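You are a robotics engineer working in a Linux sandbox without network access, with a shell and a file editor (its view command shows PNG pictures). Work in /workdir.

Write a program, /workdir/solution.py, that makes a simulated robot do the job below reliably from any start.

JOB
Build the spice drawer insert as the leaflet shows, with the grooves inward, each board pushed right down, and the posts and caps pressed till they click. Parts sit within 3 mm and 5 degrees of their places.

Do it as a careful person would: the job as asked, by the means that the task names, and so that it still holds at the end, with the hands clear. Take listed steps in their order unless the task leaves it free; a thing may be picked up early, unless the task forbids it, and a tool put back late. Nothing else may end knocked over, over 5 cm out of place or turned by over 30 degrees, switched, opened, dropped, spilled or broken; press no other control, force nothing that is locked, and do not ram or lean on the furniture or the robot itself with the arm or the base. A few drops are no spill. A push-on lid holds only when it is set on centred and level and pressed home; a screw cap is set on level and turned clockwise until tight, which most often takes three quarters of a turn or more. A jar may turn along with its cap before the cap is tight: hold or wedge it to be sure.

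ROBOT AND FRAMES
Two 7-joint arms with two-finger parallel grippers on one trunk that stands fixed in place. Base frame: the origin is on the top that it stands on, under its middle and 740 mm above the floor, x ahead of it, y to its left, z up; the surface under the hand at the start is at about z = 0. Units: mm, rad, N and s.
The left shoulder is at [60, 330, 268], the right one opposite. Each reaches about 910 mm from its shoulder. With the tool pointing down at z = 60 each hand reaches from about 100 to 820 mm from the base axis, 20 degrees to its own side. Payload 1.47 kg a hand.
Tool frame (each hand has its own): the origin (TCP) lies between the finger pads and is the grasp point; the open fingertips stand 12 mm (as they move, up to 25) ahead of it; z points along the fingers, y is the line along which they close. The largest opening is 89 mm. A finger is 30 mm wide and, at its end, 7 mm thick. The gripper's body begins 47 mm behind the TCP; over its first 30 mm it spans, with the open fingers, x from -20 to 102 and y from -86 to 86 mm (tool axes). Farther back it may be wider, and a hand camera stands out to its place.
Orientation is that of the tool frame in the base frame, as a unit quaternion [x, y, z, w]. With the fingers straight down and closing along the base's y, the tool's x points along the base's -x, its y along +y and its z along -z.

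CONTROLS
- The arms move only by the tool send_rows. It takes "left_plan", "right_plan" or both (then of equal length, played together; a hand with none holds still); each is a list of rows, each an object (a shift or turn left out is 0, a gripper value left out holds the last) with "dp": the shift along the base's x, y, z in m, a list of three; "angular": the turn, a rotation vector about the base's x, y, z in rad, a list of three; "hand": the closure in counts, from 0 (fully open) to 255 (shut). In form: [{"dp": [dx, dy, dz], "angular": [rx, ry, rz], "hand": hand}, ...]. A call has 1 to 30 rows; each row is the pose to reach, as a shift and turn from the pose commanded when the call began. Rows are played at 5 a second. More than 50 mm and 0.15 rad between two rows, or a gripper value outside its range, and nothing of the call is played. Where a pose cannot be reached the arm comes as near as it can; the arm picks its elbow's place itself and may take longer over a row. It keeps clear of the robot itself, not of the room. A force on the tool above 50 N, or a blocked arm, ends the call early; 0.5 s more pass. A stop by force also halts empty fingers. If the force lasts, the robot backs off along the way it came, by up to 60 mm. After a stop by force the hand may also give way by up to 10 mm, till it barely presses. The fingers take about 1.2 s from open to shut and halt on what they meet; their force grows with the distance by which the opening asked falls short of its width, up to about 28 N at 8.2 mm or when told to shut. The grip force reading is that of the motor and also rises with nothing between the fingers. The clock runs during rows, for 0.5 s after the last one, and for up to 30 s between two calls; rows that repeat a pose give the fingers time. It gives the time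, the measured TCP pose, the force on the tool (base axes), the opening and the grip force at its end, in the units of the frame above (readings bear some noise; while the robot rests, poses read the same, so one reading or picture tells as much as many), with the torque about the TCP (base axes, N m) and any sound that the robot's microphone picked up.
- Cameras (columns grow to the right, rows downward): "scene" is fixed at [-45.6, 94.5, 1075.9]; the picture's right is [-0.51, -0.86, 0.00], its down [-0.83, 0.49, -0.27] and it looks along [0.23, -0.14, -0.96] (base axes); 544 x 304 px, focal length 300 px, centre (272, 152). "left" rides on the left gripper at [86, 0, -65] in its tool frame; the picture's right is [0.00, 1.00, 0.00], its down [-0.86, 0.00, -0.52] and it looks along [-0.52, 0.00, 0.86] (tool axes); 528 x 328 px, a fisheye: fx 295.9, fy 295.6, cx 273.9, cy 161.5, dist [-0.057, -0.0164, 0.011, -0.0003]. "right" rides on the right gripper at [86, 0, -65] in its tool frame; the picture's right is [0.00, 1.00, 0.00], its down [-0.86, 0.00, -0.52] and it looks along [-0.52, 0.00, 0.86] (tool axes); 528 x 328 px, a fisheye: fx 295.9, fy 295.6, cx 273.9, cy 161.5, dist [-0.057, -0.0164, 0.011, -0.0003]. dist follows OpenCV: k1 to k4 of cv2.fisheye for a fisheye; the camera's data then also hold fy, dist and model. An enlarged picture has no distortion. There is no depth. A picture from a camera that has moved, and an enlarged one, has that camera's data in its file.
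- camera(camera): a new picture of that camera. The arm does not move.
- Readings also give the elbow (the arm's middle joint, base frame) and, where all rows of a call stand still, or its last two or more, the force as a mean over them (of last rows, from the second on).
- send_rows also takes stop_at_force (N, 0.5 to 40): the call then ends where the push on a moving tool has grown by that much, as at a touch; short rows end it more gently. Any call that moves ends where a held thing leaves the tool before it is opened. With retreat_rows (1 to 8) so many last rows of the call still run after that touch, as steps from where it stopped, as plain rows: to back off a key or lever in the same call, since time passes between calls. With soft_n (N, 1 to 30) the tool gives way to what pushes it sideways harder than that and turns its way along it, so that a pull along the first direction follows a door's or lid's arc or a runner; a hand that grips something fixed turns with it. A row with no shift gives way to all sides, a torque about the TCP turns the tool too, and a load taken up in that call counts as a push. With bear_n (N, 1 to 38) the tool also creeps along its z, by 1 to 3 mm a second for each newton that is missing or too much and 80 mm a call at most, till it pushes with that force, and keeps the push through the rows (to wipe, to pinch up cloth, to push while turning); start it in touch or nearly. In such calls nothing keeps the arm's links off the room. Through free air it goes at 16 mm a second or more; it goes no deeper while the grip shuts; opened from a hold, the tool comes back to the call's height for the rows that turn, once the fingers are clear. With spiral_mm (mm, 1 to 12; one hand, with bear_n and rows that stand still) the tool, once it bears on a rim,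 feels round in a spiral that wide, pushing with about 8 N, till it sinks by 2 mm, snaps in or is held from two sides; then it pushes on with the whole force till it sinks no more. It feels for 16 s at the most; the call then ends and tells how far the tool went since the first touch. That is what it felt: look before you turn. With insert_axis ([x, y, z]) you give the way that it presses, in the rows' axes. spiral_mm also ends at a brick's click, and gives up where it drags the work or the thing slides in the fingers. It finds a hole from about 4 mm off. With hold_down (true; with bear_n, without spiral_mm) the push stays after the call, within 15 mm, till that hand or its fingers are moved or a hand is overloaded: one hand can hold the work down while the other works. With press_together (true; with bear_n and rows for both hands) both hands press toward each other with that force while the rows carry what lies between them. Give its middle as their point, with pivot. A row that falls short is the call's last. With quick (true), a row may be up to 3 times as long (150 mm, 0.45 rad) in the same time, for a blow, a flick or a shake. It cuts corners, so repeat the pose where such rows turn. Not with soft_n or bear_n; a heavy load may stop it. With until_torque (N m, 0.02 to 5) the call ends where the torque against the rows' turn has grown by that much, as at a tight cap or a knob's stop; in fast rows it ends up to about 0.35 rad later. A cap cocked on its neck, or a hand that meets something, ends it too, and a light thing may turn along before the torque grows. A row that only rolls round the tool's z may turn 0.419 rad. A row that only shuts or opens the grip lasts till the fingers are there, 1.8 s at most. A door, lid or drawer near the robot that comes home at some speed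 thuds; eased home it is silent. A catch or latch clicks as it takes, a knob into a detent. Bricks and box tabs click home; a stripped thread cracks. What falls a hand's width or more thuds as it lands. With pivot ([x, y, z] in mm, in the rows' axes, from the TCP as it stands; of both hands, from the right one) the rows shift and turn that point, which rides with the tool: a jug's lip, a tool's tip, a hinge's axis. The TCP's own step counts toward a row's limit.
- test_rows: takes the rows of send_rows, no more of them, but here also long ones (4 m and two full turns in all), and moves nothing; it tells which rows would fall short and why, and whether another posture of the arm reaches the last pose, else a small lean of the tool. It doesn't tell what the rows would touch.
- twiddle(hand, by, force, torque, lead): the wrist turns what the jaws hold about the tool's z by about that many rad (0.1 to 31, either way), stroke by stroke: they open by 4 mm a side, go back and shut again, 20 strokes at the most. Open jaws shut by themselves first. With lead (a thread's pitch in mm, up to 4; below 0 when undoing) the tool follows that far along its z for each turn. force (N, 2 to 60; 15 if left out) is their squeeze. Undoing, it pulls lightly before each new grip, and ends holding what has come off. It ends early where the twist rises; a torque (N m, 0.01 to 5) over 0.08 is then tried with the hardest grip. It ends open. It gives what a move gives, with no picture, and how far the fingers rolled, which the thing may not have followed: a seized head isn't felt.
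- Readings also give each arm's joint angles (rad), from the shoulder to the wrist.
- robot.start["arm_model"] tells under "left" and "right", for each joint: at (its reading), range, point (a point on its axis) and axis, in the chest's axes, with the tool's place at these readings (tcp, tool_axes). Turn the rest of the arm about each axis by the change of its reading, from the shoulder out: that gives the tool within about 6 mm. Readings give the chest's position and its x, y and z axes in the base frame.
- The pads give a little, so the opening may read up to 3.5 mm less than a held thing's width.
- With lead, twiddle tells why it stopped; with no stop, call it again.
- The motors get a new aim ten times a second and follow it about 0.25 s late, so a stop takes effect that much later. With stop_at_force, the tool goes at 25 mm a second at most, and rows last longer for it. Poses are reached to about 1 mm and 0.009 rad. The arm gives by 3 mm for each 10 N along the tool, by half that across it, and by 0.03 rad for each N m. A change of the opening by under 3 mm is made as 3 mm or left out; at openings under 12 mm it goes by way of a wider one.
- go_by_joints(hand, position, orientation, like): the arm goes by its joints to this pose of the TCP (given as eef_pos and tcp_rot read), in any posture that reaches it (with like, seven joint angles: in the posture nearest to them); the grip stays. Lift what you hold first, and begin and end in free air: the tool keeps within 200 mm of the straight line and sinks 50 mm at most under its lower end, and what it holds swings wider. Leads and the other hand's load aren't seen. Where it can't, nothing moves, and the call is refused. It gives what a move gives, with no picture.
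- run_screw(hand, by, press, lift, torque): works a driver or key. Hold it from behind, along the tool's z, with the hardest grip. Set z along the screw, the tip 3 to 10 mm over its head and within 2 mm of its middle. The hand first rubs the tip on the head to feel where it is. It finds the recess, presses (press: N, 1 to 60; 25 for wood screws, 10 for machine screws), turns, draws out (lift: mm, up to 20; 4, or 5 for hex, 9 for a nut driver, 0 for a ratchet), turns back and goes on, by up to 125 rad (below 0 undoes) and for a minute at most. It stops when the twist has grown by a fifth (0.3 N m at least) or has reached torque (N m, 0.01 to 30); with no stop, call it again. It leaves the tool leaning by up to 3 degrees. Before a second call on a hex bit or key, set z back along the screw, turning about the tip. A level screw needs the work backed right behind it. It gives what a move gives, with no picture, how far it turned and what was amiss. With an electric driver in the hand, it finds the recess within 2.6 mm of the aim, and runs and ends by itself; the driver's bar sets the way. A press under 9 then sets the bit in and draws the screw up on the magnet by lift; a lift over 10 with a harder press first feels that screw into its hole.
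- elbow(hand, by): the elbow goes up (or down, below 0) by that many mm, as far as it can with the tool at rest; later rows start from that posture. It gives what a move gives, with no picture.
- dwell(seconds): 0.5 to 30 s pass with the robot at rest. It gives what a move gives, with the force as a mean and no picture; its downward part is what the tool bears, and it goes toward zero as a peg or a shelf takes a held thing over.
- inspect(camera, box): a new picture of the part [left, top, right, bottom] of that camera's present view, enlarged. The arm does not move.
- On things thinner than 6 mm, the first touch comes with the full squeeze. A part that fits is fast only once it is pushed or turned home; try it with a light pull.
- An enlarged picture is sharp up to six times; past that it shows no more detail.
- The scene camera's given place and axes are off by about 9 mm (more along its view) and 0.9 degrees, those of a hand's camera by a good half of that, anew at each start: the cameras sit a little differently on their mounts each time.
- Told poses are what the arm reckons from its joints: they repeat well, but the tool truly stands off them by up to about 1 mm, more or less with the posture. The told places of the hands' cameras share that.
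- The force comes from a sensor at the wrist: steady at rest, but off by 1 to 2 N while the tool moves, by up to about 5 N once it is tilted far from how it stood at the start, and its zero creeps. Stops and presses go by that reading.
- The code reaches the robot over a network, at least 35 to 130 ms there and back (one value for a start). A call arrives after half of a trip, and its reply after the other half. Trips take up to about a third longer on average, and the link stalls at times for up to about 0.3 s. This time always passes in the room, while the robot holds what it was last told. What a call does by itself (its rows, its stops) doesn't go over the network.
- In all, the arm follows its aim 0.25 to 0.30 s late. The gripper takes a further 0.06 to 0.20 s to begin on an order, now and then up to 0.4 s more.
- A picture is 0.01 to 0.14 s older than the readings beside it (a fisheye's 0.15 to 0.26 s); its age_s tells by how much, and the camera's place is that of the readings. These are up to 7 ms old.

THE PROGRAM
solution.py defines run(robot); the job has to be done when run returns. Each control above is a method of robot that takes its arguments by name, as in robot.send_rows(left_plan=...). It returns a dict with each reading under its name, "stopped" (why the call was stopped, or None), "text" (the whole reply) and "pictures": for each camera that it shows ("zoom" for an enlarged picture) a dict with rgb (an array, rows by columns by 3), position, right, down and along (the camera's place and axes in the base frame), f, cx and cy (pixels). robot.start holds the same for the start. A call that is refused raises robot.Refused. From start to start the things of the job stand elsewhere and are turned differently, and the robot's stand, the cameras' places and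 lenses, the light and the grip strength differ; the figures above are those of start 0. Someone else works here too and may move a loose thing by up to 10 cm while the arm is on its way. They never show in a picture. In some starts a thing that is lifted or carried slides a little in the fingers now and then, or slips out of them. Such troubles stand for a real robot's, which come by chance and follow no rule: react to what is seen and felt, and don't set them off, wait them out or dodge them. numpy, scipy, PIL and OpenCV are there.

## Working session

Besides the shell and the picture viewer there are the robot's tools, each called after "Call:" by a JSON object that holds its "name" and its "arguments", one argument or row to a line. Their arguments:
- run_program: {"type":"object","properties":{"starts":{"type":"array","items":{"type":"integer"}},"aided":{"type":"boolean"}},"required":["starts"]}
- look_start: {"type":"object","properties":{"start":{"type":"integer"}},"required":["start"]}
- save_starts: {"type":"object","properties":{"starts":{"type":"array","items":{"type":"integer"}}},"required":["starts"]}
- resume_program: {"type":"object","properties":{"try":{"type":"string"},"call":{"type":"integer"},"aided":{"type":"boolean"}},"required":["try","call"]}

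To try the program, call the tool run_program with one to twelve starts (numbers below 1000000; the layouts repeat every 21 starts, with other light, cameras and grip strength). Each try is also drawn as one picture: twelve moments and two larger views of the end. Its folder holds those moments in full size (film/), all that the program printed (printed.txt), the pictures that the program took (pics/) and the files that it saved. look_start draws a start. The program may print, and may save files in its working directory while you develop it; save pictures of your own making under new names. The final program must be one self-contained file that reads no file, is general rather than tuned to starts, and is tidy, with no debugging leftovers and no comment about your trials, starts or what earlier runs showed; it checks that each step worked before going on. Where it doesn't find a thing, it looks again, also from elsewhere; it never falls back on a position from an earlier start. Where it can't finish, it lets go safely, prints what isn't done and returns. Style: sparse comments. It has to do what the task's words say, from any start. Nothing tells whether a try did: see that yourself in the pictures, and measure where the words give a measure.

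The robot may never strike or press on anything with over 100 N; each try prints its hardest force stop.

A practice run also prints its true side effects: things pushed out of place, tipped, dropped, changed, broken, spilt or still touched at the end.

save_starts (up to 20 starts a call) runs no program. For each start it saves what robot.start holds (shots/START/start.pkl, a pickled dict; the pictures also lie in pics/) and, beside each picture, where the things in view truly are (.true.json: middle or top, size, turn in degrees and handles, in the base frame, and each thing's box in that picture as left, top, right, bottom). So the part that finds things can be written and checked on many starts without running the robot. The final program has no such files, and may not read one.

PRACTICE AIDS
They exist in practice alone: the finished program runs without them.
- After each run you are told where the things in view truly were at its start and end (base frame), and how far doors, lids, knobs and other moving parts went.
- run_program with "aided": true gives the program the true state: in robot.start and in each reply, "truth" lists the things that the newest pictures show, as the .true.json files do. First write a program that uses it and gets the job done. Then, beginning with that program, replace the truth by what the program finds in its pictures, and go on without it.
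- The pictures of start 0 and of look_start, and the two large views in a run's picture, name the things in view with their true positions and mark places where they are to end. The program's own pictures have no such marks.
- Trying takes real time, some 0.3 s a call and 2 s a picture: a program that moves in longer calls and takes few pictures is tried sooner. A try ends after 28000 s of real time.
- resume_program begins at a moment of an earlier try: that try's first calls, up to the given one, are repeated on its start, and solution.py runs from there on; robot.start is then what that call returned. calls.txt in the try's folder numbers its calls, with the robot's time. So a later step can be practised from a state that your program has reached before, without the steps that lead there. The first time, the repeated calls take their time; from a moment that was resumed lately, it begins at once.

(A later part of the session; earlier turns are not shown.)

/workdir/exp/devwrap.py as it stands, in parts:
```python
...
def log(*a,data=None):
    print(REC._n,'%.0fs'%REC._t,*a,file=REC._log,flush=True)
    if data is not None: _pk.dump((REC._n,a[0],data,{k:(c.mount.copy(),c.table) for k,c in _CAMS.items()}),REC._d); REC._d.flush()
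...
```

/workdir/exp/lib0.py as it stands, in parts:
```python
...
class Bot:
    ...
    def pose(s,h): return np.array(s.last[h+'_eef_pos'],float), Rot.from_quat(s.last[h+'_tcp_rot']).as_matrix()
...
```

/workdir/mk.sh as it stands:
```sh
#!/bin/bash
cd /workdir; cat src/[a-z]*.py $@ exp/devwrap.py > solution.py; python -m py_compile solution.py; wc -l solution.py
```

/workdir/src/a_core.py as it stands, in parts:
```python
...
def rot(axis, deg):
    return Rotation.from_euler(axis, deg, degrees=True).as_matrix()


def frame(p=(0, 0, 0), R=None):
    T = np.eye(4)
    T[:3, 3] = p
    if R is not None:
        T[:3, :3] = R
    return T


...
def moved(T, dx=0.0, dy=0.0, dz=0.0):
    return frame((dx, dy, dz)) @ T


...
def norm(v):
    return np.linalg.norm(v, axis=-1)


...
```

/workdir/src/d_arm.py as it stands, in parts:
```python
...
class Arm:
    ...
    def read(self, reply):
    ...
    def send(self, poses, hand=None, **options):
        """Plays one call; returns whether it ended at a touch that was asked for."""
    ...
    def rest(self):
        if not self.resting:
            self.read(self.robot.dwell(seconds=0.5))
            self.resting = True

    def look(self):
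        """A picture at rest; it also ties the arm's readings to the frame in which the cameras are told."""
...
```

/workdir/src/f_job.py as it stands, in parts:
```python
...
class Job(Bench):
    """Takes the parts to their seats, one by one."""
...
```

```bash
cd /workdir && cat exp/devwrap.py; cat exp/x_data.py; cat exp/smoke.py; cat sub.py lg.sh ar.sh rs.sh f1.sh; cat tmp/f1.py; ls runs | tail -30
```

```text
# ---- dev wrapper
import pickle as _pk, time as _tm
np.set_printoptions(precision=2, suppress=True, linewidth=220, legacy='1.25')
class _Rec:
    def __init__(s, robot):
        s._r=robot; s.start=robot.start; s.Refused=robot.Refused; s._f=open('calls.pkl','wb'); s._n=0; s._t=0
        s._log=open('log.txt','w'); s._d=open('data.pkl','wb'); s._truth=None
        _pk.dump(('start',{},s._pack(robot.start)),s._f)
    def _pack(s,r):
        r=dict(r); r['pictures']={k:dict(p,rgb=cv2.imencode('.png',p['rgb'])[1]) for k,p in (r.get('pictures') or {}).items()}
        return r
    def __getattr__(s,name):
        fn=getattr(s._r,name)
        def call(**kw):
            s._n+=1
            try: r=fn(**kw)
            except s.Refused as e:
                _pk.dump((name,kw,str(e)),s._f); s._f.flush(); log('refused',name,e); raise
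            s._t=r.get('t',s._t); s._truth=r.get('truth') or s._truth
            if r.get('stopped') and 'as much as was asked' not in r['stopped']: log('STOP',r['stopped'])
            for l in r['text'].split('\n'):
                if name!='test_rows' and ('heard' in l or 'leant' in l or 'out of reach' in l): log('   ',l)
            _pk.dump((name,kw,s._pack(r)),s._f); s._f.flush()
            return r
        return call
def log(*a,data=None):
    print(REC._n,'%.0fs'%REC._t,*a,file=REC._log,flush=True)
    if data is not None: _pk.dump((REC._n,a[0],data,{k:(c.mount.copy(),c.table) for k,c in _CAMS.items()}),REC._d); REC._d.flush()
_CAMS={}
_init=Arm.__init__
def _arm_init(self,robot,name): _init(self,robot,name); _CAMS[name]=self.camera
Arm.__init__=_arm_init
_run=run
def run(robot):
    global REC
    REC=_Rec(robot); t=_tm.time(); c=_tm.process_time()
    try: _run(REC)
    finally: log('real %.0f s, cpu %.0f s'%(_tm.time()-t,_tm.process_time()-c))
import base64 as _b64, zlib as _zl
_KINDS=[STANDING,LYING,CAP,*BOARDS]
def _things(l): return [(_KINDS.index(t.kind),t.pose) for t in l]
def _state(job):
    return dict(n=REC._n,settled=job.settled,base=job.base,ground=job.ground,loose=_things(job.loose),fitted=_things(job.fitted),
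        arms=[dict(camera=dict(a.camera.__dict__),**{k:getattr(a,k) for k in ('offset','looks','aim','parked','pose','shoulder')}) for a in job.arms])
_step=Job.step
def _ck(self,*a):
    if not any(x.load for x in self.arms) and len(self.fitted)<len(STEPS):
        open('ck_%d.txt'%REC._n,'wb').write(_b64.b64encode(_zl.compress(_pk.dumps(_state(self)))))
    if len(self.fitted)<len(STEPS): log('STEP',len(self.fitted),STEPS[len(self.fitted)][0].name)
    return _step(self,*a)
Job.step=_ck
if 'RESUME' in globals():
    def _prep(self):
        s=_pk.loads(_zl.decompress(_b64.b64decode(RESUME))); REC._n=s['n']
        self.base,self.ground=s['base'],s['ground']; self.settled=s.get('settled',s['base'])
        self.loose=[Thing(_KINDS[k],T) for k,T in s['loose']]; self.fitted=[Thing(_KINDS[k],T) for k,T in s['fitted']]
        for a,d in zip(self.arms,s['arms']): a.camera.__dict__.update(d.pop('camera')); a.__dict__.update(d)
        _pk.dump(('skip',s['n'],None),REC._f)
    _build=Job.build
    def _b(self): _prep(self); self.ready=True; _build(self)
    Job.build=_b
    _init2=Arm.__init__
    def _arm_init2(self,robot,name):
        robot.start.setdefault('arm_model',{k:{'point':[[0,0,0]]} for k in ('left','right')}); robot.start.setdefault('chest position',[0,0,0])
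        _init2(self,robot,name)
    Arm.__init__=_arm_init2
_look=Arm.look
def _look2(arm):
    v=_look(arm); tr=REC._truth
    if arm.load and tr:
        T=v.tool@arm.load.pose; k=arm.load.kind; c=apply(T@k.body[0][0],(0,0,0))
        t=min(tr,key=lambda t:norm(np.array(t['centre'])-c)); d=np.array(t['centre'])-c
        if norm(d)<40: log('held',k.name,np.round(d@v.tool[:3,:3]).astype(int),'yaw',round(wrap(t['yaw']-yaw_of(T),90)),'tilt',t['tilt'])
    return v
Arm.look=_look2


# ---- harness: drop boards on purpose, take pictures; try dragging and hand-over postures
_follow=Arm.follow
DROP={'armed':False}
def _follow2(arm,path,step=36.0,turn=0.14,hand=None,**o):
    if DROP['armed'] and arm.load and arm.load.kind in BOARDS and step==36.0 and len(path)>3:
        DROP['armed']=False
        poses=fill([arm.aim]+list(path),step,turn); k=max(1,int(RNG.uniform(0,1)*len(poses)))
        name=arm.load.kind.name; load=arm.load; arm.load=None
        if k>20: _follow(arm,poses[:k-20],step,turn); poses=poses[k-20:]; k=20
        rows=arm.rows(poses[:k+3]+[poses[:k+3][-1]])
        for r in rows[arm.name+'_plan'][max(0,k-1):]: r['hand']=170
        arm.read(arm.robot.send_rows(**rows)); arm.aim=arm.pose
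        log('DROPPED',name,k,len(poses),arm.pose[:3,3])
        raise Lost(f'a {name} was let go')
    return _follow(arm,path,step,turn,hand,**o)
Arm.follow=_follow2
def ring(job,p):
    arm=job.left if p[1]>60 else job.right
    az=np.degrees(np.arctan2(*(p-arm.shoulder)[1::-1]))+180
    return job.tour(arm,[view_pose(p,310,az+d,lean) for d,lean in ((-60,50),(-60,0),(0,0),(60,0),(60,50),(0,45))])
def try_drag(job,kind):
    things=[t for t in job.loose if t.kind is kind]
    if not things: return
    t=things[0]; arm=job.left if t.pose[1,3]>60 else job.right
    top=apply(t.pose,skin(kind.body,1000))[:,2].max(); p=np.r_[t.pose[:2,3],top]
    relief=Relief(job.ground,[b for o in job.loose if o is not t for b in posed(o.pose,o.kind.body)]+posed(job.base,BASE_BODY))
    P=skin(posed(t.pose,kind.body),6)+(0,0,1)
    d=next((rot('z',a)@(30,0,0) for a in RNG.permutation(np.arange(0,360,30)) if all(relief.depth(P+s*(rot('z',a)@(30,0,0)),6)<0 for s in (.5,1,1.3))),None)
    if d is None: return
    lean=RNG.choice([0,20,40]); N=RNG.choice([4,8,14])
    tips=[(0,frame(p,wrist(yaw,lean)),None) for yaw in range(0,360,15)]
    goal=job.hover(arm,tips,frame((0,0,-TIP-12)),0,35,0).tool
    arm.shut()
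    goal=moved(goal,*(p-apply(goal,(-15*np.sign(lean),0,TIP))))
    job.lower(arm,moved(goal,dz=-3),3)
    arm.send([arm.aim]*2,bear_n=float(N))
    arm.follow([moved(arm.aim,*d)],4,bear_n=float(N)); f=arm.force
    arm.rise(70); arm.open_to(OPEN)
    seen=job.examine(arm,kind,moved(t.pose,*d))
    if seen is None: seen=job.examine(arm,kind,moved(t.pose,*d/2))
    if seen is None: seen=job.examine(arm,kind,t.pose)
    log('DRAG',kind.name,'lean',lean,'N',N,d,f,None if seen is None else gap(t.pose,seen)[0])
    if seen is not None: t.pose=seen
def try_hand(job):
    giver=job.arms[RNG.integers(2)]; taker=job.arms[giver is job.left]; s=giver.side
    p=np.array([330,-150*s,210.]); az=np.degrees(np.arctan2(*(p-giver.shoulder)[1::-1])); b=RNG.choice([90,270])
    G=max((frame(p,wrist(az+b,0,r)) for r in (90,-90)),key=lambda T:T[:2,2]@(p-giver.shoulder)[:2])
    job.go(giver,G,50); log('GIVER',giver.name,b,gap(G,giver.pose),giver.joints,giver.elbow,giver.force)
    giver.parked=True
    top=p+20*G[:3,2]+(0,0,27)
    u=np.cross(G[:3,2],(0,0,1)); u*=np.sign(u@(p-taker.shoulder))
    yaw=np.degrees(np.arctan2(u[1],u[0]))+180
    job.go(taker,frame(top-110*u+(0,0,110),wrist(yaw)),21)
    for d in (-110,-80,-60,-45,45,60,80,110):
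        T=frame(top+d*u,wrist(yaw))
        log('TAKER',d,'camera side' if d*u@G[:3,0]>0 else 'back',taker.reaches([moved(T,dz=110),T],21),taker.reaches([moved(T,dz=110)],89))
    taker.look(); job.park(taker); giver.parked=False; job.park(giver); log('parked',giver.joints)
def _build(job):
    global RNG
    RNG=np.random.default_rng(int(abs(job.left.pose[0,3]*1000+job.right.pose[1,3]*10)))
    job.wake(); job.persist(job.get_to_know); job.ready=True
    for f in (lambda:try_drag(job,CAP),lambda:try_drag(job,LYING),lambda:try_hand(job)):
        try: f()
        except Trouble as why: log('FAILED',why); job.withdraw()
    stage=RNG.integers(4,13); log('STAGE',stage)
    while len(job.fitted)<stage or job.fitted[-1].doubt:
        job.tried.clear(); job.persist(lambda _:job.step())
    for k in [k for k in range(stage,13)][:3]:
        kind,seat=STEPS[k]
        try:
            arm=job.pick(kind,job.seats(kind,seat)); DROP['armed']=True
            job.bring(arm,job.seats(kind,seat),95)
        except Trouble as why:
            log('SETBACK',why); DROP['armed']=False
            if job.busy(): break
            p=np.r_[arm.pose[:2,3],30]
            job.withdraw(); log('VIEWS',kind.name)
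            views=ring(job,p)+job.survey(0)
            log('SEEN',kind.name,len(views),data=_state(job))
            for t in REC._truth:
                if t['name'].split()[-1] in ('side','divider') and (t['tilt']>3 or t['centre'][2] not in (25,28,37,40)):
                    c=np.array(t['centre']); L=max(t['size'])/2
                    job.loose.append(Thing(type('K',(),dict(name='x',body=[box((-L,-25,-c[2]),(L,25,8 if t['tilt']>70 else 25))])),flat(*c[:2],t['yaw'],c[2])))
                    _KINDS.append(job.loose[-1].kind)
Job.build=_build
# runs the job from a checkpoint on a stub robot, to catch plain errors
exec(open('/workdir/exp/data.py').read())
import base64,zlib
run,n=sys.argv[1],sys.argv[2]
cs=calls(run); s=pickle.loads(zlib.decompress(base64.b64decode(open(f'{run}/ck_{n}.txt').read())))
KS=[STANDING,LYING,CAP,*BOARDS]
last=[c for c in cs if c[0]=='camera'][-1]
def log(*a,data=None):
    if a[0] in('TROUBLE','slide','SETBACK'): print(*a)
class Fake:
    Refused=KeyError
    def __init__(s): s.start=cs[0][2]; s.r=dict(cs[int(n)][2]); s.r['text']='snap'; s.r['stopped']=None; s.calls=0
    def put(s,h,T): s.r[h+'_eef_pos']=T[:3,3]; s.r[h+'_tcp_rot']=Rotation.from_matrix(T[:3,:3]).as_quat(); s.r[h+'_joint angles']=[0]*7; s.r[h+'_elbow']=[0,0,500]; s.calls+=1; return dict(s.r)
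    def send_rows(s,**k):
        h='left' if 'left_plan' in k else 'right'; rows=k[h+'_plan']; assert len(rows)<=30
        P=np.array([[0]*6]+[r['dp']+r['angular'] for r in rows]); assert norm(np.diff(P[:,:3],axis=0)).max()<0.05,P
        if 'hand' in rows[-1]: s.r[h+'_grip_width']=max(88.7-0.3495*rows[-1]['hand'],(75 if 86<s.r[h+'_grip_width']<88 else WIDTH[0]) if rows[-1]['hand']>250 else 0)
        a=job.arms[h=='right']
        return s.put(h,nudged(a.aim,np.r_[1000*P[-1,:3],P[-1,3:]]))
    def test_rows(s,**k): assert len(list(k.values())[0])<=30; s.calls+=1; return dict(text='every row is in reach')
    def go_by_joints(s,hand,position,orientation,like): return s.put(hand,frame(position,Rotation.from_quat(orientation).as_matrix()))
    def dwell(s,**k): return dict(s.r)
    def elbow(s,**k): return dict(s.r)
WIDTH=[22]
def look(arm):
    v=view_of(last,{last[1]['camera']:arm.camera}); v.told=arm.pose@LENS; v.tool=arm.pose; return v
Arm.look=look
Arm.zoom=lambda arm,view,*a,**k: view
def examine(self,arm,kind,T,*a,**k): WIDTH[0]=kind.width; return T
Bench.examine=examine; Bench.track=lambda *a,**k: True
_fit=fit
def fit(views,outline,T,*a,**k): return T,1.0
Entry.abut=lambda s: None
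robot=Fake(); robot.r['left_ft_force']=robot.r['right_ft_force']=[0,0,20]; job=Job(robot)
job.base,job.ground=s['base'],s['ground']
job.loose=[Thing(KS[k],T) for k,T in s['loose']]; job.fitted=[Thing(KS[k],T) for k,T in s['fitted']]
for a,d in zip(job.arms,s['arms']): a.camera.__dict__.update(d.pop('camera')); a.__dict__.update(d); a.offset=np.zeros(6)
job.ready=True; Job.find_base=lambda *a: None
t=time.time(); job.build(); print('ok',len(job.fitted),robot.calls,'calls',round(time.time()-t),'s')
def sub(f,a,b,n=1):
    f='/workdir/src/'+f; s=open(f).read(); assert s.count(a)==n,(f,a,s.count(a)); open(f,'w').write(s.replace(a,b))
def block(f,a,b,new):
    f='/workdir/src/'+f; s=open(f).read(); assert s.count(a)==1,(f,a,s.count(a)); i=s.index(a); j=s.index(b,i) if b else len(s); open(f,'w').write(s[:i]+new+s[j:])
A,B,C,D,E,F='a_core.py b_see.py c_parts.py d_arm.py e_room.py f_job.py'.split()
#!/bin/bash
# lg.sh run [grep -v pattern]   (run may be a glob)
for d in /workdir/runs/$1/; do echo "== $(basename $d)"; grep -E '^[0-9]+ [0-9]+s' $d/log.txt | grep -vE "${2:-XXXX}" | grep -v 'as far as the arm can: row 1$' | sed -E 's/array//g; s/ +/ /g' | cut -c1-200; done
#!/bin/bash
# ar.sh run pattern before after [count]: log lines around a pattern
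./lg.sh $1 "${6:-XXXX}" | grep -m${5:-1} -B$3 -A$4 -E "$2" | sed -E 's/^([0-9]+) [0-9]+s /\1 /; s/\(\(/(/; s/\)\)/)/' | cut -c1-130
#!/bin/bash
# rs.sh rundir callno [extra.py]: build a solution that resumes at a checkpoint
cd /workdir; echo "RESUME='$(cat runs/$1/ck_$2.txt)'" > tmp/resume.py; ./mk.sh $3 tmp/resume.py
export OMP_NUM_THREADS=1 OPENBLAS_NUM_THREADS=1; cd /workdir
(python -W ignore tmp/f1.py 033_start1,033_start2,033_start3,033_start4,033_start6,033_start8 > tmp/o1 & python -W ignore tmp/f1.py 033_start9,033_start1? > tmp/o2; wait) 2>&1 | tail; cat tmp/o1 tmp/o2 | sed -E 's/ +/ /g; s/divider/div/; s/0\././g'
src=open('/workdir/exp/drops.py').read().split("if __name__")[0]; exec(src)
BY={b.name:b for b in BOARDS}
L=[]
def log(*a,**k): L.append(a[-1])
for run in sorted(sum((glob.glob('runs/'+g) for g in sys.argv[1].split(',')),[])):
    prev=[]
    for d in drops(run):
        if len(sys.argv)>2 and str(d['n']) not in sys.argv[2].split(','): continue
        name=[l.split('VIEWS ')[1].strip() for l in open(run+'/log.txt') if ' VIEWS ' in l and int(l.split()[0])<d['n']][-1]
        kind=BY[name]; t0=time.time(); L.clear()
        known=posed(d['base'],BASE_BODY)+[b for t in d['fitted'] for b in posed(d['base']@t.pose,t.kind.body)]+[b for t in d['loose'] for b in posed(t.pose,t.kind.body)]+prev
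        tr=[Traces(v,known) for v in d['views']]
        E=spot_edges(tr,Relief(d['ground'],known)); t1=time.time()
        s,T=Slab(kind).spot(tr,E)
        if s<0.3: print(d['run'][9:],d['n'],name,'NONE',L,flush=True); continue
        T=T@kind.body[0][0]
        t=min((t for t in d['truth'] if t['name']==name),key=lambda t:norm(T[:3,3]-t['centre']),default=None)
        tilt=np.degrees(np.arccos(T[2,2]))
        print(d['run'][9:],d['n'],name,len(E),'s %.2f'%s,L,(T[:3,3]-t['centre']).round(1),'yaw %.0f'%wrap(yaw_of(T)-t['yaw'],180),'tilt %.0f/%d z%d'%(tilt,t['tilt'],t['centre'][2]),'%.0f+%.0fs'%(t1-t0,time.time()-t1),flush=True)
        prev.append((T,Slab(kind).half))
        v=min(d['views'],key=lambda v:norm(v.px(T[:3,3])-(270,130))); im=bgr(v.rgb)
        for a,b in E[:16]:
            for u in v.px(np.linspace(a,b,12)): cv2.circle(im,tuple(u.astype(int)),1,(255,0,0),-1)
        for u in v.px(apply(T,Slab(kind).P)): cv2.circle(im,tuple(u.round().astype(int)),1,(0,0,255),-1)
        cv2.putText(im,f"{d['run'][9:]}:{d['n']}",(5,15),0,0.5,(0,255,255),1); cv2.imwrite(f"tmp/fb_{d['run'][9:]}_{d['n']}.png",im)
029_start6
029_start7
029_start8
029_start9
030_start11
031_start11
032_start0
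032_start10
032_start13
032_start14
032_start15
032_start16
032_start17
032_start18
032_start19
032_start5
032_start7
032_start9
033_start1
033_start11
033_start12
033_start17
033_start18
033_start19
033_start2
033_start3
033_start4
033_start6
033_start8
033_start9
```

```bash
cd /workdir && grep -h " home " runs/03[23]_*/log.txt | cut -c1-120 | head -60; echo; ./ar.sh 032_start14 "home post" 32 1; ./ar.sh 033_start12 "home post" 32 1; ./ar.sh 032_start5 "home cap" 30 1
```

```text
874 980s home short divider 0.1 21.6 False
459 517s home long side 0.5 31.2 False
654 716s home long divider 0.1 21.9 False
708 772s home long divider 0.2 21.3 False
815 893s home short divider 0.3 22.5 False
511 665s home post 1.1 45.2 False
619 806s home long side 6.7 21.6 False
631 819s home long side 6.7 20.9 False
643 831s home long side 6.4 20.9 False
655 843s home long side 6.5 20.6 False
667 855s home long side 6.5 20.3 False
679 867s home long side 6.6 20.6 False
691 880s home long side 6.4 21.1 False
703 892s home long side 6.4 20.5 False
505 619s home long side 0.8 21.4 False
976 1107s home short divider 0.5 22.0 False
1110 1273s home cap 1.0 34.0 True
964 1042s home cap -0.2 32.2 True
465 590s home long side 0.1 22.0 False
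664 804s home long divider -0.1 25.0 False
905 1057s home short divider -0.2 22.4 False
952 1107s home cap -0.0 29.5 True
1031 1187s home cap -0.2 32.9 True
1081 1240s home cap -0.1 24.6 True
802 890s home cap -0.3 28.1 True
769 974s home long divider 0.3 20.6 False
869 1088s home short divider 0.3 21.0 False
927 1154s home short divider 0.4 20.2 False
1054 1304s home cap 0.5 29.8 True
771 1015s home long side -0.4 21.5 False
826 1074s home short side -0.6 23.0 False
1117 1406s home short divider -0.4 22.1 False
950 1057s home cap -0.3 31.1 True
579 757s home long side -0.4 22.1 False
404 515s home long side 0.0 21.9 False
510 637s home short side -0.1 20.7 False
215 278s home post 1.1 46.7 False
813 812s home long divider -0.8 24.4 False
592 756s home long side -0.2 23.7 False
983 1199s home short divider -0.1 20.3 False
468 561s home long side 0.2 23.2 False
526 622s home long side 0.1 25.8 False
631 728s home short side 0.2 23.9 False
752 910s home short side -0.3 21.3 False
991 1172s home short divider -0.5 22.7 False

473 align [0.4 0.75 0.14] [1.18 3.36 1.26]
475 lower 10.9 [-0.1 -0.4 0.3] [-0.01 0. 0.01] False
476 rub 1.2 -0.1 [-0.7 -0.6 5.9]
477 lower 11.0 [-0.6 -0.4 0.7] [ 0. -0.03 0.01] False
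478 rub 1.2 0.0 [-0.1 -0.8 5.8]
479 lower 11.0 [-0.4 0.6 0.1] [ 0. -0.03 0.01] False
480 rub 2.2 0.2 [-1.4 -2. 6.7]
481 lower 10.9 [-1. -1.1 3.1] [-0.06 -0.03 0.01] False
482 rub 2.2 3.6 [-0.5 1.3 -0.6]
483 lower 0.9 [-0.6 0.1 1. ] [ 0. -0.05 0.01] False
484 press 63.9 [-1.8 -0.8 4.7] False
485 press 63.8 [-3.8 -2.8 9.8] False
486 press 63.7 [-5.5 -4.5 14.5] False
487 press 63.6 [-7.6 -5.6 21.9] False
488 press 62.4 [-5.5 -5.1 21.8] False
489 press 59.3 [-3.5 -4.5 18.9] False
490 press 59.0 [-3.9 -5.2 21.8] False
491 press 58.1 [-4.7 -6.2 24.7] False
492 press 53.5 [-3.5 -4.4 20.4] False
495 STEP 4 long side
500 lower 1.1 [-0.1 -0.1 0.2] [ 0.03 -0.02 0.02] False
501 press 101.7 [-0.5 -0.4 3.7] False
502 press 101.5 [-1.2 -0.3 7.8] False
503 press 101.6 [-1.4 -1.4 12.4] False
504 press 101.4 [-1.5 -1.2 15.6] False
505 press 101.1 [-2.5 -2.6 20. ] False
506 press 101.1 [-2.8 -3.3 24. ] False
507 press 101.0 [-3.6 -4. 28. ] False
508 press 101.0 [-4.7 -5.3 32.5] False
509 press 101.0 [-5.5 -6.5 36.7] False
510 press 101.3 [-7.6 -8. 43.5] False
511 press 101.4 [-7.8 -7.8 45.2] False
511 home post 1.1 45.2 False
512 STEP 4 long side
174 grip post 22.0 [-0.13 0.56 -0.25] [ 0.5 -0.1 0.2]
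180 held post [-1 0 -1] yaw 0 tilt 0
180 track [ 0.13 -0.2 0. ] 0.03 0.99
180 align [ 0.87 -0.17 -40.97] [-2.24 -4.16 -6.57]
184 held post [-1 0 -1] yaw 1 tilt 0
184 track [ 0.36 -0.09 0. ] -0.08 0.95
184 align [ 0.61 -0.4 -0.01] [0.63 2.94 0.62]
185 lower 8.6 [-0.1 -0.4 0.5] [-0.02 0.08 0.01] False
186 rub 1.2 2.8 [ 1.2 -0.2 -0.5]
187 lower 0.1 [ 0.6 -0.3 0.8] [0.03 0.08 0. ] False
188 press 61.7 [-0.5 -1.7 5.2] False
189 press 61.6 [-0.5 -4.4 10.3] False
190 press 61.6 [-1.7 -6.3 15.7] False
191 press 61.7 [-2.8 -8.2 20.6] False
192 press 60.0 [-3.3 -6.9 22.9] False
193 press 58.4 [-2.9 -4.6 22.2] False
194 press 55.1 [-2.1 -3.3 20.6] False
195 press 54.7 [-3.1 -5.8 25.3] False
196 press 51.8 [-3.1 -3.2 22.7] False
199 STEP 1 post
204 lower 1.5 [0.7 0.2 0.7] [-0.02 0.11 0.01] False
205 press 101.1 [ 0.4 -0.2 4.1] False
206 press 101.3 [ 0.3 -0.7 8. ] False
207 press 101.0 [ 0. -1. 13.4] False
208 press 100.7 [-0.3 -1. 15.1] False
209 press 100.7 [-1.4 -2.3 20.4] False
210 press 100.8 [-1.8 -2.8 26.1] False
211 press 100.8 [-3.3 -4.8 31.1] False
212 press 100.7 [-4.1 -5.8 35.8] False
213 press 100.7 [-6.2 -6.2 40.6] False
214 press 100.6 [-5.1 -7.1 44. ] False
215 press 100.6 [-6.3 -8. 46.7] False
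215 home post 1.1 46.7 False
216 STEP 1 post
1003 press 96.4 [-1.2 -5.5 14.6] False
1004 heard: snap
1004 press 95.1 [-2.5 -8.3 19.9] True
1007 STEP 14 cap
1009 plan right cap 0 [2.5 0.5 0. ] [ 447. -534.] [180. -30.] [173. -30.]
1014 examine cap 1 ([0.32, 0.05, 0. ]), 0.0)
1019 grip cap 26.7 [ 0.14 -0.31 -0.32] [ 0. -0.5 0. ]
1025 track: not in view
1025 align [ -0.45 0.4 -40.33] [ 4.97 -5.08 -1.56]
1029 track: not in view
1029 align [-0.17 -0.15 -0.15] [ 0.37 4.74 -1.68]
1030 lower 6.7 [-0.1 -0.4 0.2] [ 0.07 0. -0.03] False
1031 rub 1.2 2.7 [-0.2 0. -0.1]
1032 lower 2.3 [-0.4 -0.4 1. ] [ 0.09 0.01 -0.04] False
1033 press 100.3 [-2.1 -0.2 6.8] False
1034 press 100.1 [-3.4 -1.8 13.2] False
1035 press 100.0 [-5.1 0.6 19.9] False
1036 press 98.5 [-5.8 1. 22.3] False
1037 press 96.5 [-5.4 1.2 23.4] False
1038 press 95.8 [-5.3 -0.4 27. ] False
1039 press 95.6 [-7.6 -0.8 33.1] False
1040 press 95.3 [-9.8 -1.2 39.9] False
1043 STEP 15 cap
1049 lower 1.9 [ 0.5 -0.5 0.9] [ 0.09 0.05 -0.01] False
1050 press 108.4 [-0.3 -0.1 6.3] False
1051 press 108.2 [-2.1 -0.2 12.8] False
1052 press 108.1 [-2.6 -0.6 19.1] False
1053 press 107.9 [-6.2 0.1 26.7] False
1054 heard: snap
1054 press 107.1 [-8.9 -1.5 29.8] True
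1054 home cap 0.5 29.8 True
1055 STEP 15 cap
```

```bash
cd /workdir && cat > tmp/g1.py <<'EOF'
import glob,re,collections
for run in sorted(glob.glob('runs/03[23]_*')+glob.glob('runs/029_*')):
    L=open(run+'/log.txt').read().split('\n'); cur=None; out=[]
    for l in L:
        w=l.split()
        if len(w)<3: continue
        if w[2]=='STEP':
            if cur and cur['p'] and cur['k']=='post': out.append(cur)
            cur=dict(k=w[4],rub=0,low=None,p=[],click=False)
        elif cur is None: continue
        elif w[2]=='rub': cur['rub']+=1
        elif w[2]=='lower': cur['low']=w[3]; cur['p']=[]; cur['click']=w[-1]=='True'
        elif w[2]=='press':
            f=[float(x) for x in re.search(r'\[(.*)\]',l).group(1).split()]
            cur['p'].append((float(w[3]),f)); cur['click']=w[-1]=='True'
    print(run[5:],' | '.join('r%d %s n%d f%.0f %s'%(c['rub'],c['low'],len(c['p']),max(p[1][2] for p in c['p']),'' if c['click'] else 'NO') for c in out))
EOF
python tmp/g1.py; cat tmp/e1.py; grep -i post runs/032_start14/*.txt | grep -v "log.txt" | tail -8 | cut -c1-250; ls runs/032_start14 | head -30
```

```text
029_start1 r0 2.9 n4 f24  | r0 3.3 n5 f22  | r0 1.2 n4 f22  | r4 2.0 n4 f16 
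029_start10 r0 1.1 n3 f17  | r0 1.7 n4 f25 
029_start11 r1 1.0 n4 f19  | r0 1.4 n4 f26  | r0 2.1 n5 f25 
029_start12 r0 0.6 n8 f24 NO | r0 0.9 n10 f46 NO | r1 0.1 n4 f24  | r0 2.1 n5 f21 
029_start2 r2 0.0 n3 f17  | r1 2.2 n4 f26  | r1 1.3 n5 f21  | r0 0.6 n5 f22 
029_start3 r1 1.0 n5 f22  | r0 1.3 n2 f12  | r1 1.9 n4 f24  | r0 1.9 n5 f24 
029_start4 r1 1.5 n5 f22  | r0 1.3 n3 f17  | r1 1.1 n3 f16  | r0 0.6 n5 f21 
029_start5 r0 1.6 n3 f20  | r0 0.8 n4 f20  | r0 0.4 n4 f18  | r0 2.6 n6 f22 
029_start6 r1 2.2 n3 f18  | r0 1.7 n4 f22  | r0 2.2 n5 f21  | r2 1.4 n4 f19 
029_start7 r0 2.0 n5 f24  | r0 3.9 n4 f22  | r2 2.5 n6 f24 
029_start8 r3 0.1 n3 f14  | r0 1.3 n4 f26  | r0 0.7 n5 f22  | r1 1.5 n5 f22 
029_start9 r0 1.5 n3 f15  | r1 0.4 n4 f22  | r0 1.8 n5 f25  | r0 1.8 n6 f22 
032_start0 r1 -0.0 n3 f18  | r0 1.0 n5 f24  | r1 0.4 n5 f21 
032_start10 r0 1.5 n4 f25  | r0 2.2 n3 f16  | r0 2.2 n6 f23 
032_start13 r0 0.6 n3 f16  | r0 2.6 n4 f19  | r0 0.2 n4 f17 
032_start14 r0 1.3 n3 f16  | r1 1.8 n6 f25  | r4 0.9 n9 f25 NO
032_start15 r1 0.5 n7 f22  | r0 1.9 n3 f18  | r1 1.3 n4 f23 
032_start16 r5 -0.8 n3 f18  | r1 0.8 n6 f23  | r0 2.0 n5 f19  | r0 1.2 n4 f21 
032_start17 r0 1.3 n3 f16  | r1 1.2 n4 f24  | r1 0.8 n5 f21  | r1 1.7 n3 f20 
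032_start18 r0 2.2 n3 f16  | r0 2.0 n4 f23  | r0 2.5 n4 f20  | r1 1.3 n6 f21 
032_start19 r1 -0.8 n3 f19  | r0 1.7 n4 f21  | r0 2.5 n5 f21  | r4 0.2 n3 f13 
032_start5 r1 0.2 n4 f21  | r0 2.7 n4 f21  | r0 2.2 n6 f26 
032_start7 r0 3.2 n4 f22  | r0 1.1 n5 f21  | r0 0.8 n8 f24  | r0 1.8 n3 f15 
032_start9 r0 1.9 n3 f15  | r0 1.4 n5 f23  | r0 2.9 n6 f23 
033_start1 r1 3.2 n6 f24  | r0 2.9 n4 f22  | r1 2.6 n5 f26  | r3 1.9 n4 f14 
033_start11 r1 1.9 n4 f23  | r0 2.3 n4 f24  | r0 2.1 n6 f25 
033_start12 r1 0.1 n9 f25 NO | r0 1.5 n11 f47 NO | r5 1.4 n7 f19  | r0 1.6 n4 f17  | r0 0.8 n5 f22 
033_start17 r1 0.3 n3 f16  | r0 1.5 n4 f25  | r1 1.1 n5 f21  | r0 0.9 n3 f14 
033_start18 r1 1.2 n3 f18  | r0 2.5 n4 f25  | r0 1.0 n4 f22  | r0 2.1 n5 f22 
033_start19 r1 0.3 n3 f20  | r0 1.7 n4 f20  | r0 1.9 n5 f24  | r1 2.2 n3 f17 
033_start2 r1 0.2 n4 f22  | r1 2.4 n3 f20  | r0 1.3 n4 f21  | r0 1.3 n4 f20 
033_start3 r1 1.1 n5 f23  | r1 1.4 n6 f18  | r1 1.3 n4 f24  | r0 1.7 n5 f22 
033_start4 r2 0.3 n3 f22  | r0 1.0 n4 f24  | r0 2.2 n3 f18  | r0 0.8 n5 f24 
033_start6 r0 1.8 n3 f17  | r0 2.5 n4 f24  | r0 4.8 n5 f22  | r3 1.4 n5 f22 
033_start8 r1 -0.0 n3 f17  | r0 1.4 n5 f23  | r1 1.1 n5 f25  | r1 1.8 n5 f22 
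033_start9 r0 1.7 n4 f22  | r0 2.1 n3 f17  | r0 0.7 n5 f26  | r1 0.6 n5 f21 
exec(open('/workdir/exp/data.py').read())
cs=calls(glob.glob('runs/'+sys.argv[1])[0])
for n in map(int,sys.argv[2:]):
    while not (isinstance(cs[n][2],dict) and cs[n][2].get('truth')): n-=1
    print(n)
    for t in cs[n][2]['truth']: print('  ',{k:v for k,v in t.items() if k!='box'})
runs/032_start14/printed.txt:setback: a post slipped out of the fingers
runs/032_start14/printed.txt:setback: a post slipped out of the fingers
runs/032_start14/printed.txt:setback: a post met something above its seat
calls.pkl
calls.txt
ck_133.txt
ck_204.txt
ck_258.txt
ck_311.txt
ck_399.txt
ck_495.txt
ck_512.txt
ck_561.txt
ck_610.txt
ck_622.txt
ck_634.txt
ck_646.txt
ck_658.txt
ck_670.txt
ck_682.txt
ck_694.txt
ck_82.txt
data.pkl
film
film.png
log.txt
pics
printed.txt
solution.py
```

```bash
cd /workdir && ./lg.sh 029_start12 | sed -n 1,75p | grep -v "press\|skipped" | cut -c1-150; ./lg.sh 033_start12 | grep -B14 -m1 "^174 " | cut -c1-150; ./lg.sh 032_start14 | grep -A22 "^399 " | cut -c1-150; python tmp/e1.py 033_start12 300 | grep -i "post\|base";  python tmp/e1.py 032_start14 600 | grep -i "post\|base"
```

```text
== 029_start12
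55 74s cal left 4 [ 292.34 -176.08 12.36] 76.06 1.0 [ 3.85 2.91 13.44 -4.79 -9.88 4.05]
88 116s cal right 6 [ 293.15 -175.8 11.23] 76.06 1.0 [ 0.88 -2.21 -1.69 -5.33 5.01 9.31]
88 116s loose [('capC', 4), ('long dividerB', 2), ('long sideB', 2), ('postL', 3), ('postS', 1), ('short dividerB', 3), ('short sideB', 2)]
88 116s STEP 0 post
88 116s slide 118 146 (([36., 0., 0.]), ([0., 0., 0.]))
91 138s lower 3.3 [ 0. -0.1 -0.2] [ 0.01 -0.01 0.01] False
94 143s STOP stopped in row 3 (right hand): the held thing left the tool; the commanded pose is now the measured one
99 148s base [-0.13 3.45 0. ] 1.1 [1.0]
99 148s slid (([-0.13, 3.45, 0. ]), ([0. , 0. , 0.02])) 150
101 148s plan right post 0 [0. 0.5 0. ] [311. 190.] [-90. -0.] [-103. -0.]
106 154s examine post 1 (([ 0.51, 0.42, -1.4 ]), 0.1)
111 161s grip post 22.0 [-0.31 -0.02 0.01] [0. 0. 0.3]
117 166s held post [-1 0 0] yaw 0 tilt 1
117 166s track [-0.37 -0.11 0. ] 0.04 0.99
117 166s align [ -0.53 -0.49 -40.7 ] [-2.51 -3.12 1.71]
121 171s held post [ 0 -1 -1] yaw 0 tilt 1
121 171s track [ 0.1 -0.71 0. ] -0.05 0.99
121 171s align [ 0.42 -0.24 -0.12] [-2.31 -3.23 1.13]
122 173s lower 0.6 [ 0.2 -0.4 0.6] [0. 0.03 0. ] False
133 184s STEP 1 post
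139 187s examine post 1 (([-0.35, -0.21, -0.51]), 0.4)
141 193s lower 0.9 [0.1 0. 0.8] [0.01 0.04 0. ] False
152 204s STEP 1 post
156 209s plan left post 0 [0.5 0.6 0.2] [507. 249.] [-140. -30.] [137. 60.]
161 215s examine post 1 (([0.38, 0.1 , 0. ]), -2.3)
168 224s grip post 22.0 [-0.28 0.33 -0.13] [-0.6 -0.5 0.1]
173 234s lower 5.3 [-0.1 1. 1.7] [ 0.13 0.16 -0.11] False
185 254s plan right post 0 [1.2 0.5 1.2] [ 331. -171.] [-133. -15.] [167. -15.]
190 259s examine post 0 None
190 259s SETBACK a post is not where it was
224 298s base [0.09 1.06 0. ] 0.0 [0.99]
224 298s loose [('capC', 4), ('long dividerB', 2), ('long sideB', 2), ('postL', 2), ('postS', 1), ('short dividerB', 3), ('short sideB', 2)]
224 298s STEP 1 post
226 298s plan right post 0 [1.2 0.7 1.2] [ 347. -186.] [140. -15.] [167. -15.]
232 324s examine post 1 (([-0.04, -0.07, -0.5 ]), -3.8)
237 332s grip post 22.0 [ 0.44 -0.26 0.38] [ 0.7 0.3 -0.2]
243 336s held post [-1 1 1] yaw 0 tilt 0
243 336s track [-0.08 -0.78 0. ] 0.01 1.0
243 336s align [ -0.13 -1.16 -41.12] [-0.52 0.01 4.02]
247 341s held post [0 1 0] yaw 0 tilt 0
247 341s track [ 0.13 -0.21 0. ] 0.02 0.98
247 341s align [ 0.03 -0.26 0.41] [-0.15 0.24 -4.25]
248 342s lower 8.4 [ 1.2 0.3 -0.6] [-0.05 0.15 0.03] False
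249 346s rub 1.2 2.7 [ 1. 0.5 -0.4]
250 347s lower 0.1 [1.1 0.4 0.4] [-0.07 0.14 0.04] False
254 351s heard: snap
257 355s STEP 2 post
261 359s plan left post 0 [0.5 3.7 0.2] [293. 303.] [-60. -30.] [137. 60.]
267 367s examine post 1 (([-0.21, -0.18, 0. ]), 3.6)
277 379s grip post 22.0 [ 0.4 -0.05 -0.29] [0.2 0.3 1. ]
283 390s lower 5.4 [0.1 1. 2.4] [ 0.16 0.18 -0.11] False
291 402s plan right post 0 [0. 0.5 0. ] [ 329. -173.] [-133. -0.] [167. -0.]
134 185s TAKER 80 back True True
136 185s TAKER 110 back True True
143 197s left hand out of reach, approached as far as the arm can: row 3 (row 3: joint 6, 7 at its end (1 is at the shoulder); short by 23.0 mm and 0.
148 198s left hand out of reach, approached as far as the arm can: row 1 (row 1: joint 6, 7 at its end (1 is at the shoulder); short by 8.0 mm and 0.0
151 205s parked [-0.27 -0.67 -0.27 2.31 -0.17 1.49 -1.35]
151 205s STAGE 9
151 205s STEP 0 post
151 205s slide 118 146 (([36., 0., 0.]), ([0., 0., 0.]))
154 210s lower 3.8 [0. 0.3 1.1] [-0.05 0.02 0. ] False
157 215s STOP stopped in row 3 (right hand): the held thing left the tool; the commanded pose is now the measured one
162 220s base [-1.36 6.37 0. ] 4.4 [1.0]
162 220s slid (([-1.36, 6.37, 0. ]), ([0. , 0. , 0.08])) 150
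164 220s plan right post 0 [0. 0.5 0. ] [311. 190.] [-90. -0. -0.] [-100. -0. -0.]
169 227s examine post 1 (([ 0.1 , 0.82, -2.02]), 0.0)
174 235s grip post 22.0 [-0.13 0.56 -0.25] [ 0.5 -0.1 0.2]
399 521s STEP 3 post
401 521s plan right post 0 [ 1. 2.2 20. ] [522. 140.] [-80. -0.] [-138. -0.]
407 530s examine post 0 (([1.68, 0.37, 0. ]), 1.2)
412 537s grip post 21.8 [-0.2 -0.32 -0.3 ] [ 0. 0.4 -0.4]
417 545s lower 4.5 [-0.3 -0.2 0.5] [0.03 0.01 0.02] False
423 553s plan left post 0 [0.5 1.1 0.1] [ 306. -196.] [ 42. -30.] [132. 60.]
429 561s examine post 1 (([0.66, 0.25, 0. ]), -0.1)
436 571s grip post 21.8 [-0.05 0.13 -0.36] [ 0.1 -0.1 0. ]
442 583s lower 4.5 [ 0. -0.9 -0.9] [-0.06 -0.26 0.05] False
449 593s plan right post 0 [0. 0.5 0. ] [ 326. -236.] [-138. -0.] [-168. -0.]
454 598s examine post 0 (([-0.07, 0.62, 0.87]), -0.1)
459 605s grip post 21.8 [0.28 0.22 0.01] [-0.1 -0.1 -0.3]
465 610s held post [-1 1 2] yaw 0 tilt 1
465 610s track [0.66 1.04 0. ] -0.2 0.96
465 610s align [ 1.03 0.51 -41.01] [-2.06 -3.76 -1.85]
469 614s held post [-1 1 1] yaw 0 tilt 1
469 614s track [ 0.62 -3.5 0. ] -0.35 0.89
469 614s align [ 1.31 -3.68 0.44] [ 1.34 3.48 -7.95]
473 617s held post [0 1 2] yaw 0 tilt 1
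473 617s track [-0.45 0.4 0. ] 0.01 0.84
473 617s align [0.4 0.75 0.14] [1.18 3.36 1.26]
475 619s lower 10.9 [-0.1 -0.4 0.3] [-0.01 0. 0.01] False
476 623s rub 1.2 -0.1 [-0.7 -0.6 5.9]
   {'name': 'insert base', 'centre': [329.0, -170.0, 6.0], 'size': [300.0, 220.0, 12.0], 'yaw': -99.0, 'tilt': 0, 'foot_top_z': [0.0, 12.0]}
   {'name': 'corner post', 'centre': [175.0, 250.0, 11.0], 'size': [22.0, 22.0, 75.0], 'yaw': 27.0, 'tilt': 90, 'foot_top_z': [0.0, 22.0]}
   {'name': 'post cap', 'centre': [253.0, -636.0, 8.0], 'size': [27.0, 27.0, 15.0], 'yaw': -73.0, 'tilt': 0, 'foot_top_z': [0.0, 15.0]}
   {'name': 'corner post', 'centre': [257.0, -22.0, 40.0], 'size': [22.0, 22.0, 75.0], 'yaw': -99.0, 'tilt': 0, 'foot_top_z': [2.0, 77.0]}
   {'name': 'post cap', 'centre': [413.0, -680.0, 8.0], 'size': [27.0, 27.0, 15.0], 'yaw': 82.0, 'tilt': 0, 'foot_top_z': [0.0, 15.0]}
   {'name': 'corner post', 'centre': [299.0, 291.0, 11.0], 'size': [22.0, 22.0, 75.0], 'yaw': -71.0, 'tilt': 90, 'foot_top_z': [0.0, 22.0]}
   {'name': 'corner post', 'centre': [214.0, -289.0, 39.0], 'size': [22.0, 22.0, 75.0], 'yaw': -9.0, 'tilt': 0, 'foot_top_z': [1.0, 76.0]}
   {'name': 'insert base', 'centre': [315.0, -190.0, 6.0], 'size': [300.0, 220.0, 12.0], 'yaw': -78.0, 'tilt': 0, 'foot_top_z': [0.0, 12.0]}
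   {'name': 'corner post', 'centre': [436.0, -302.0, 39.0], 'size': [22.0, 22.0, 75.0], 'yaw': 12.0, 'tilt': 0, 'foot_top_z': [1.0, 76.0]}
   {'name': 'post cap', 'centre': [103.0, -598.0, 8.0], 'size': [27.0, 27.0, 15.0], 'yaw': 40.0, 'tilt': 0, 'foot_top_z': [0.0, 15.0]}
   {'name': 'corner post', 'centre': [251.0, -342.0, 39.0], 'size': [22.0, 22.0, 75.0], 'yaw': -78.0, 'tilt': 0, 'foot_top_z': [1.0, 76.0]}
   {'name': 'post cap', 'centre': [274.0, -637.0, 8.0], 'size': [27.0, 27.0, 15.0], 'yaw': -139.0, 'tilt': 0, 'foot_top_z': [0.0, 15.0]}
   {'name': 'corner post', 'centre': [380.0, -38.0, 40.0], 'size': [22.0, 22.0, 75.0], 'yaw': 102.0, 'tilt': 0, 'foot_top_z': [2.0, 77.0]}
   {'name': 'post cap', 'centre': [339.0, -582.0, 8.0], 'size': [27.0, 27.0, 15.0], 'yaw': -96.0, 'tilt': 0, 'foot_top_z': [0.0, 15.0]}
```

```bash
cd /workdir && cat > exp/x_snap.py <<'EOF'

def _build(job):
    arm=job.right
    def st(tag):
        log(tag,arm.pose[:3,3],arm.force,arm.torque,arm.clicked)
    def truth():
        arm.look()
        for t in REC._truth:
            if 'post' in t['name'] and norm(np.array(t['centre'][:2])-arm.pose[:2,3])<30: log('   truth',t['centre'],t['yaw'],t['tilt'],t['foot_top_z'])
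    arm.rest(); st('start')
    arm.aim=arm.pose
    # null the side force, press again
    for k in range(3):
        arm.send([moved(arm.aim,dz=-1.2)]); st('down')
        if arm.clicked: return
    truth()
    c=arm.aim
    for r in (1.2,2.4):
        for a in range(0,360,45):
            arm.send([moved(c,*(rot('z',a)@(r,0,0)))]); st('circle %g %d'%(r,a))
            if arm.clicked: return
    arm.send([c]); st('mid')
    for d in (2,-2,4,-4,0):
        arm.send([frame(c[:3,3],rot('z',d)@c[:3,:3])]); st('twist %d'%d)
        if arm.clicked: return
    for ax in 'xy':
      for d in (2,-2,0):
        p=c[:3,3]-(0,0,60)
        arm.send([frame(p,rot(ax,d))@frame(-p)@c]); st('rock %s %d'%(ax,d))
        if arm.clicked: return
    truth()
Job.build=_build
Job.finish=lambda job: None
EOF
./rs.sh 033_start12 151 exp/x_snap.py; cat > tmp/resume.py <<'EOF'
RESUME=None
EOF
grep -n "^18[6-9]\|^19[0-9]" runs/033_start12/calls.txt | cut -c1-140
```

```text
1915 solution.py
186:186 250.2 s send_rows
187:187 251.5 s send_rows
188:188 252.4 s send_rows
189:189 253.2 s send_rows
190:190 254.1 s send_rows
191:191 255.0 s send_rows
192:192 255.9 s send_rows
193:193 256.7 s send_rows
194:194 257.6 s send_rows
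195:195 258.4 s send_rows
196:196 259.4 s send_rows
197:197 260.2 s send_rows
198:198 262.1 s send_rows
199:199 263.8 s send_rows
```

Call:
{"name": "resume_program", "arguments": {
  "try": "033_start12",
  "call": 190,
  "aided": true
}}

```text
start 12: the program ran to its end; ended at 285 s after 36 calls; force stops 0; side effects: sp post1 is still touched; picture: runs/034_start12/film.png
truly, at the start (base frame, mm): insert base middle [292.0, -177.0, 6.0], turned -104.0 degrees; long side middle [360.0, 55.0, 28.0], turned 0.0 degrees; short side middle [325.0, -380.0, 28.0], turned 0.0 degrees; long divider middle [360.0, 125.0, 25.0], turned 0.0 degrees; long side middle [360.0, 20.0, 28.0], turned 0.0 degrees; short side middle [325.0, -415.0, 28.0], turned -180.0 degrees; long divider middle [360.0, 90.0, 25.0], turned 0.0 degrees; short divider middle [325.0, -450.0, 25.0], turned 0.0 degrees; short divider middle [325.0, -485.0, 25.0], turned 0.0 degrees; short divider middle [325.0, -520.0, 25.0], turned 0.0 degrees; corner post middle [175.0, 250.0, 11.0], turned 27.0 degrees; post cap middle [253.0, -636.0, 8.0], turned -73.0 degrees; corner post middle [310.0, 190.0, 39.0], turned -90.0 degrees; post cap middle [413.0, -680.0, 8.0], turned 82.0 degrees; corner post middle [299.0, 291.0, 11.0], turned -71.0 degrees; post cap middle [515.0, -584.0, 8.0], turned 178.0 degrees
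truly, at the end (base frame, mm): insert base middle [329.0, -170.0, 6.0], turned -99.0 degrees; long side middle [360.0, 55.0, 28.0], turned 0.0 degrees; short side middle [325.0, -380.0, 28.0], turned 0.0 degrees; long divider middle [360.0, 125.0, 25.0], turned 0.0 degrees; long side middle [360.0, 20.0, 28.0], turned 0.0 degrees; short side middle [325.0, -415.0, 28.0], turned -180.0 degrees; long divider middle [360.0, 90.0, 25.0], turned 0.0 degrees; short divider middle [325.0, -450.0, 25.0], turned 0.0 degrees; short divider middle [325.0, -485.0, 25.0], turned 0.0 degrees; short divider middle [325.0, -520.0, 25.0], turned 0.0 degrees; corner post middle [175.0, 250.0, 11.0], turned 27.0 degrees; corner post middle [257.0, -20.0, 40.0], turned -99.0 degrees; post cap middle [413.0, -680.0, 8.0], turned 82.0 degrees; corner post middle [299.0, 291.0, 11.0], turned -71.0 degrees; post cap middle [500.0, -609.0, 8.0], turned 178.0 degrees; corner post middle [472.0, 255.0, 11.0], turned -157.0 degrees
```

```bash
cd /workdir && ./lg.sh 034_start12
```

```text
== 034_start12
152 255s start [256.81 -20.09 61.78] [-1.6 -6.4 15.6] [-0.27 0.19 -0.02] False
153 256s down [256.91 -19.89 61.68] [-2.9 -8.2 20.6] [-0.34 0.24 -0.02] False
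154 257s down [257.21 -18.99 60.88] [-2.9 -6.9 20.4] [-0.27 0.22 -0.01] False
155 258s down [257.21 -18.99 60.58] [-2.8 -5.9 21.3] [-0.22 0.22 -0.01] False
157 259s truth [256.0, -20.0, 39.0] -100.0 3 [1.0, 77.0]
158 260s circle 1.2 0 [257.53 -18.6 60.4 ] [-4.7 -6.4 22.4] [-0.24 0.3 0. ] False
159 261s circle 1.2 45 [257.53 -18.6 60.4 ] [-4.7 -6.3 22.3] [-0.24 0.29 0. ] False
160 262s circle 1.2 90 [257.53 -18.2 60.3 ] [-3.4 -7.3 22.8] [-0.25 0.25 -0.01] False
161 263s circle 1.2 135 [257.33 -18.3 60.3 ] [-1.5 -6.9 21.4] [-0.2 0.16 -0.01] False
162 264s circle 1.2 180 [257.13 -18.5 60.3 ] [-0.9 -5. 20.3] [-0.18 0.14 -0.01] False
163 264s circle 1.2 225 [257.23 -18.5 60.3 ] [-2.4 -4.4 20.6] [-0.12 0.2 -0.01] False
164 265s circle 1.2 270 [257.53 -18.5 60.3 ] [-4.1 -4. 20.9] [-0.09 0.3 -0.03] False
165 266s circle 1.2 315 [257.53 -18.5 60.2 ] [-4.3 -4.2 21.1] [-0.08 0.28 -0.03] False
166 267s circle 2.4 0 [257.73 -18.4 60.3 ] [-6.7 -5.4 22.9] [-0.11 0.34 -0.03] False
167 268s circle 2.4 45 [257.83 -17.9 60.1 ] [-5.7 -8.5 23.9] [-0.2 0.29 -0.02] False
168 269s circle 2.4 90 [257.73 -17.9 60.1 ] [-2.8 -7.3 20.4] [-0.21 0.25 0. ] False
169 270s circle 2.4 135 [257.33 -18. 60.1 ] [ 0.8 -6.4 18.3] [-0.17 0.07 0.02] False
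170 270s circle 2.4 180 [257.03 -18.2 60.1 ] [ 1.9 -4.4 17.2] [-0.12 0.05 0.03] False
171 271s circle 2.4 225 [257.13 -18.4 60.1 ] [ 0.8 -2.4 16.6] [0.03 0.1 0.03] False
172 272s circle 2.4 270 [257.33 -18.6 60.1 ] [-2.5 0.6 16.7] [ 0.15 0.26 -0.06] False
173 273s circle 2.4 315 [257.73 -18.5 60.1 ] [-5.3 -0.7 18.1] [ 0.09 0.33 -0.06] False
174 274s mid [257.63 -18.1 60. ] [-2.6 -4.8 19. ] [-0.1 0.23 -0.02] False
175 275s twist 2 [257.63 -18.4 59.9 ] [-2.8 -5.7 19.6] [-0.02 0.26 -0.33] False
176 276s twist -2 [257.73 -18.5 59.8 ] [-1.6 -4.5 18.4] [-0.08 0.11 0.23] False
177 277s twist 4 [257.73 -18.6 59.6 ] [-3.1 -5.1 19.1] [ 0.02 0.25 -0.44] False
178 278s twist -4 [257.23 -18.3 59.1 ] [-1.2 -5. 16.8] [0. 0.03 0.47] False
179 279s twist 0 [257.53 -18.2 59.1 ] [-0.9 -2.5 15.5] [-0.08 0.18 0. ] False
180 280s rock x 2 [257.53 -19.9 59.4 ] [-1.5 -1.9 15.8] [-0.04 0.21 -0.01] False
181 280s rock x -2 [257.63 -16.5 58.7 ] [-1.2 -3.4 15.8] [-0.03 0.18 -0.03] False
182 281s rock x 0 [257.43 -18.1 59.1 ] [-1. -3.3 15.9] [-0.1 0.19 0. ] False
183 282s rock y 2 [259.13 -18.4 58.8 ] [-2.7 -3. 16.6] [-0.11 0.21 0. ] False
184 283s rock y -2 [256.03 -18.2 58.9 ] [ 0.3 -3.2 15.3] [-0.05 0.17 -0.01] False
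185 284s rock y 0 [257.43 -18.3 59.1 ] [-1.4 -4.4 17. ] [-0.11 0.19 0. ] False
187 285s truth [257.0, -20.0, 40.0] -99.0 3 [2.0, 78.0]
187 285s real 60 s, cpu 0 s
```

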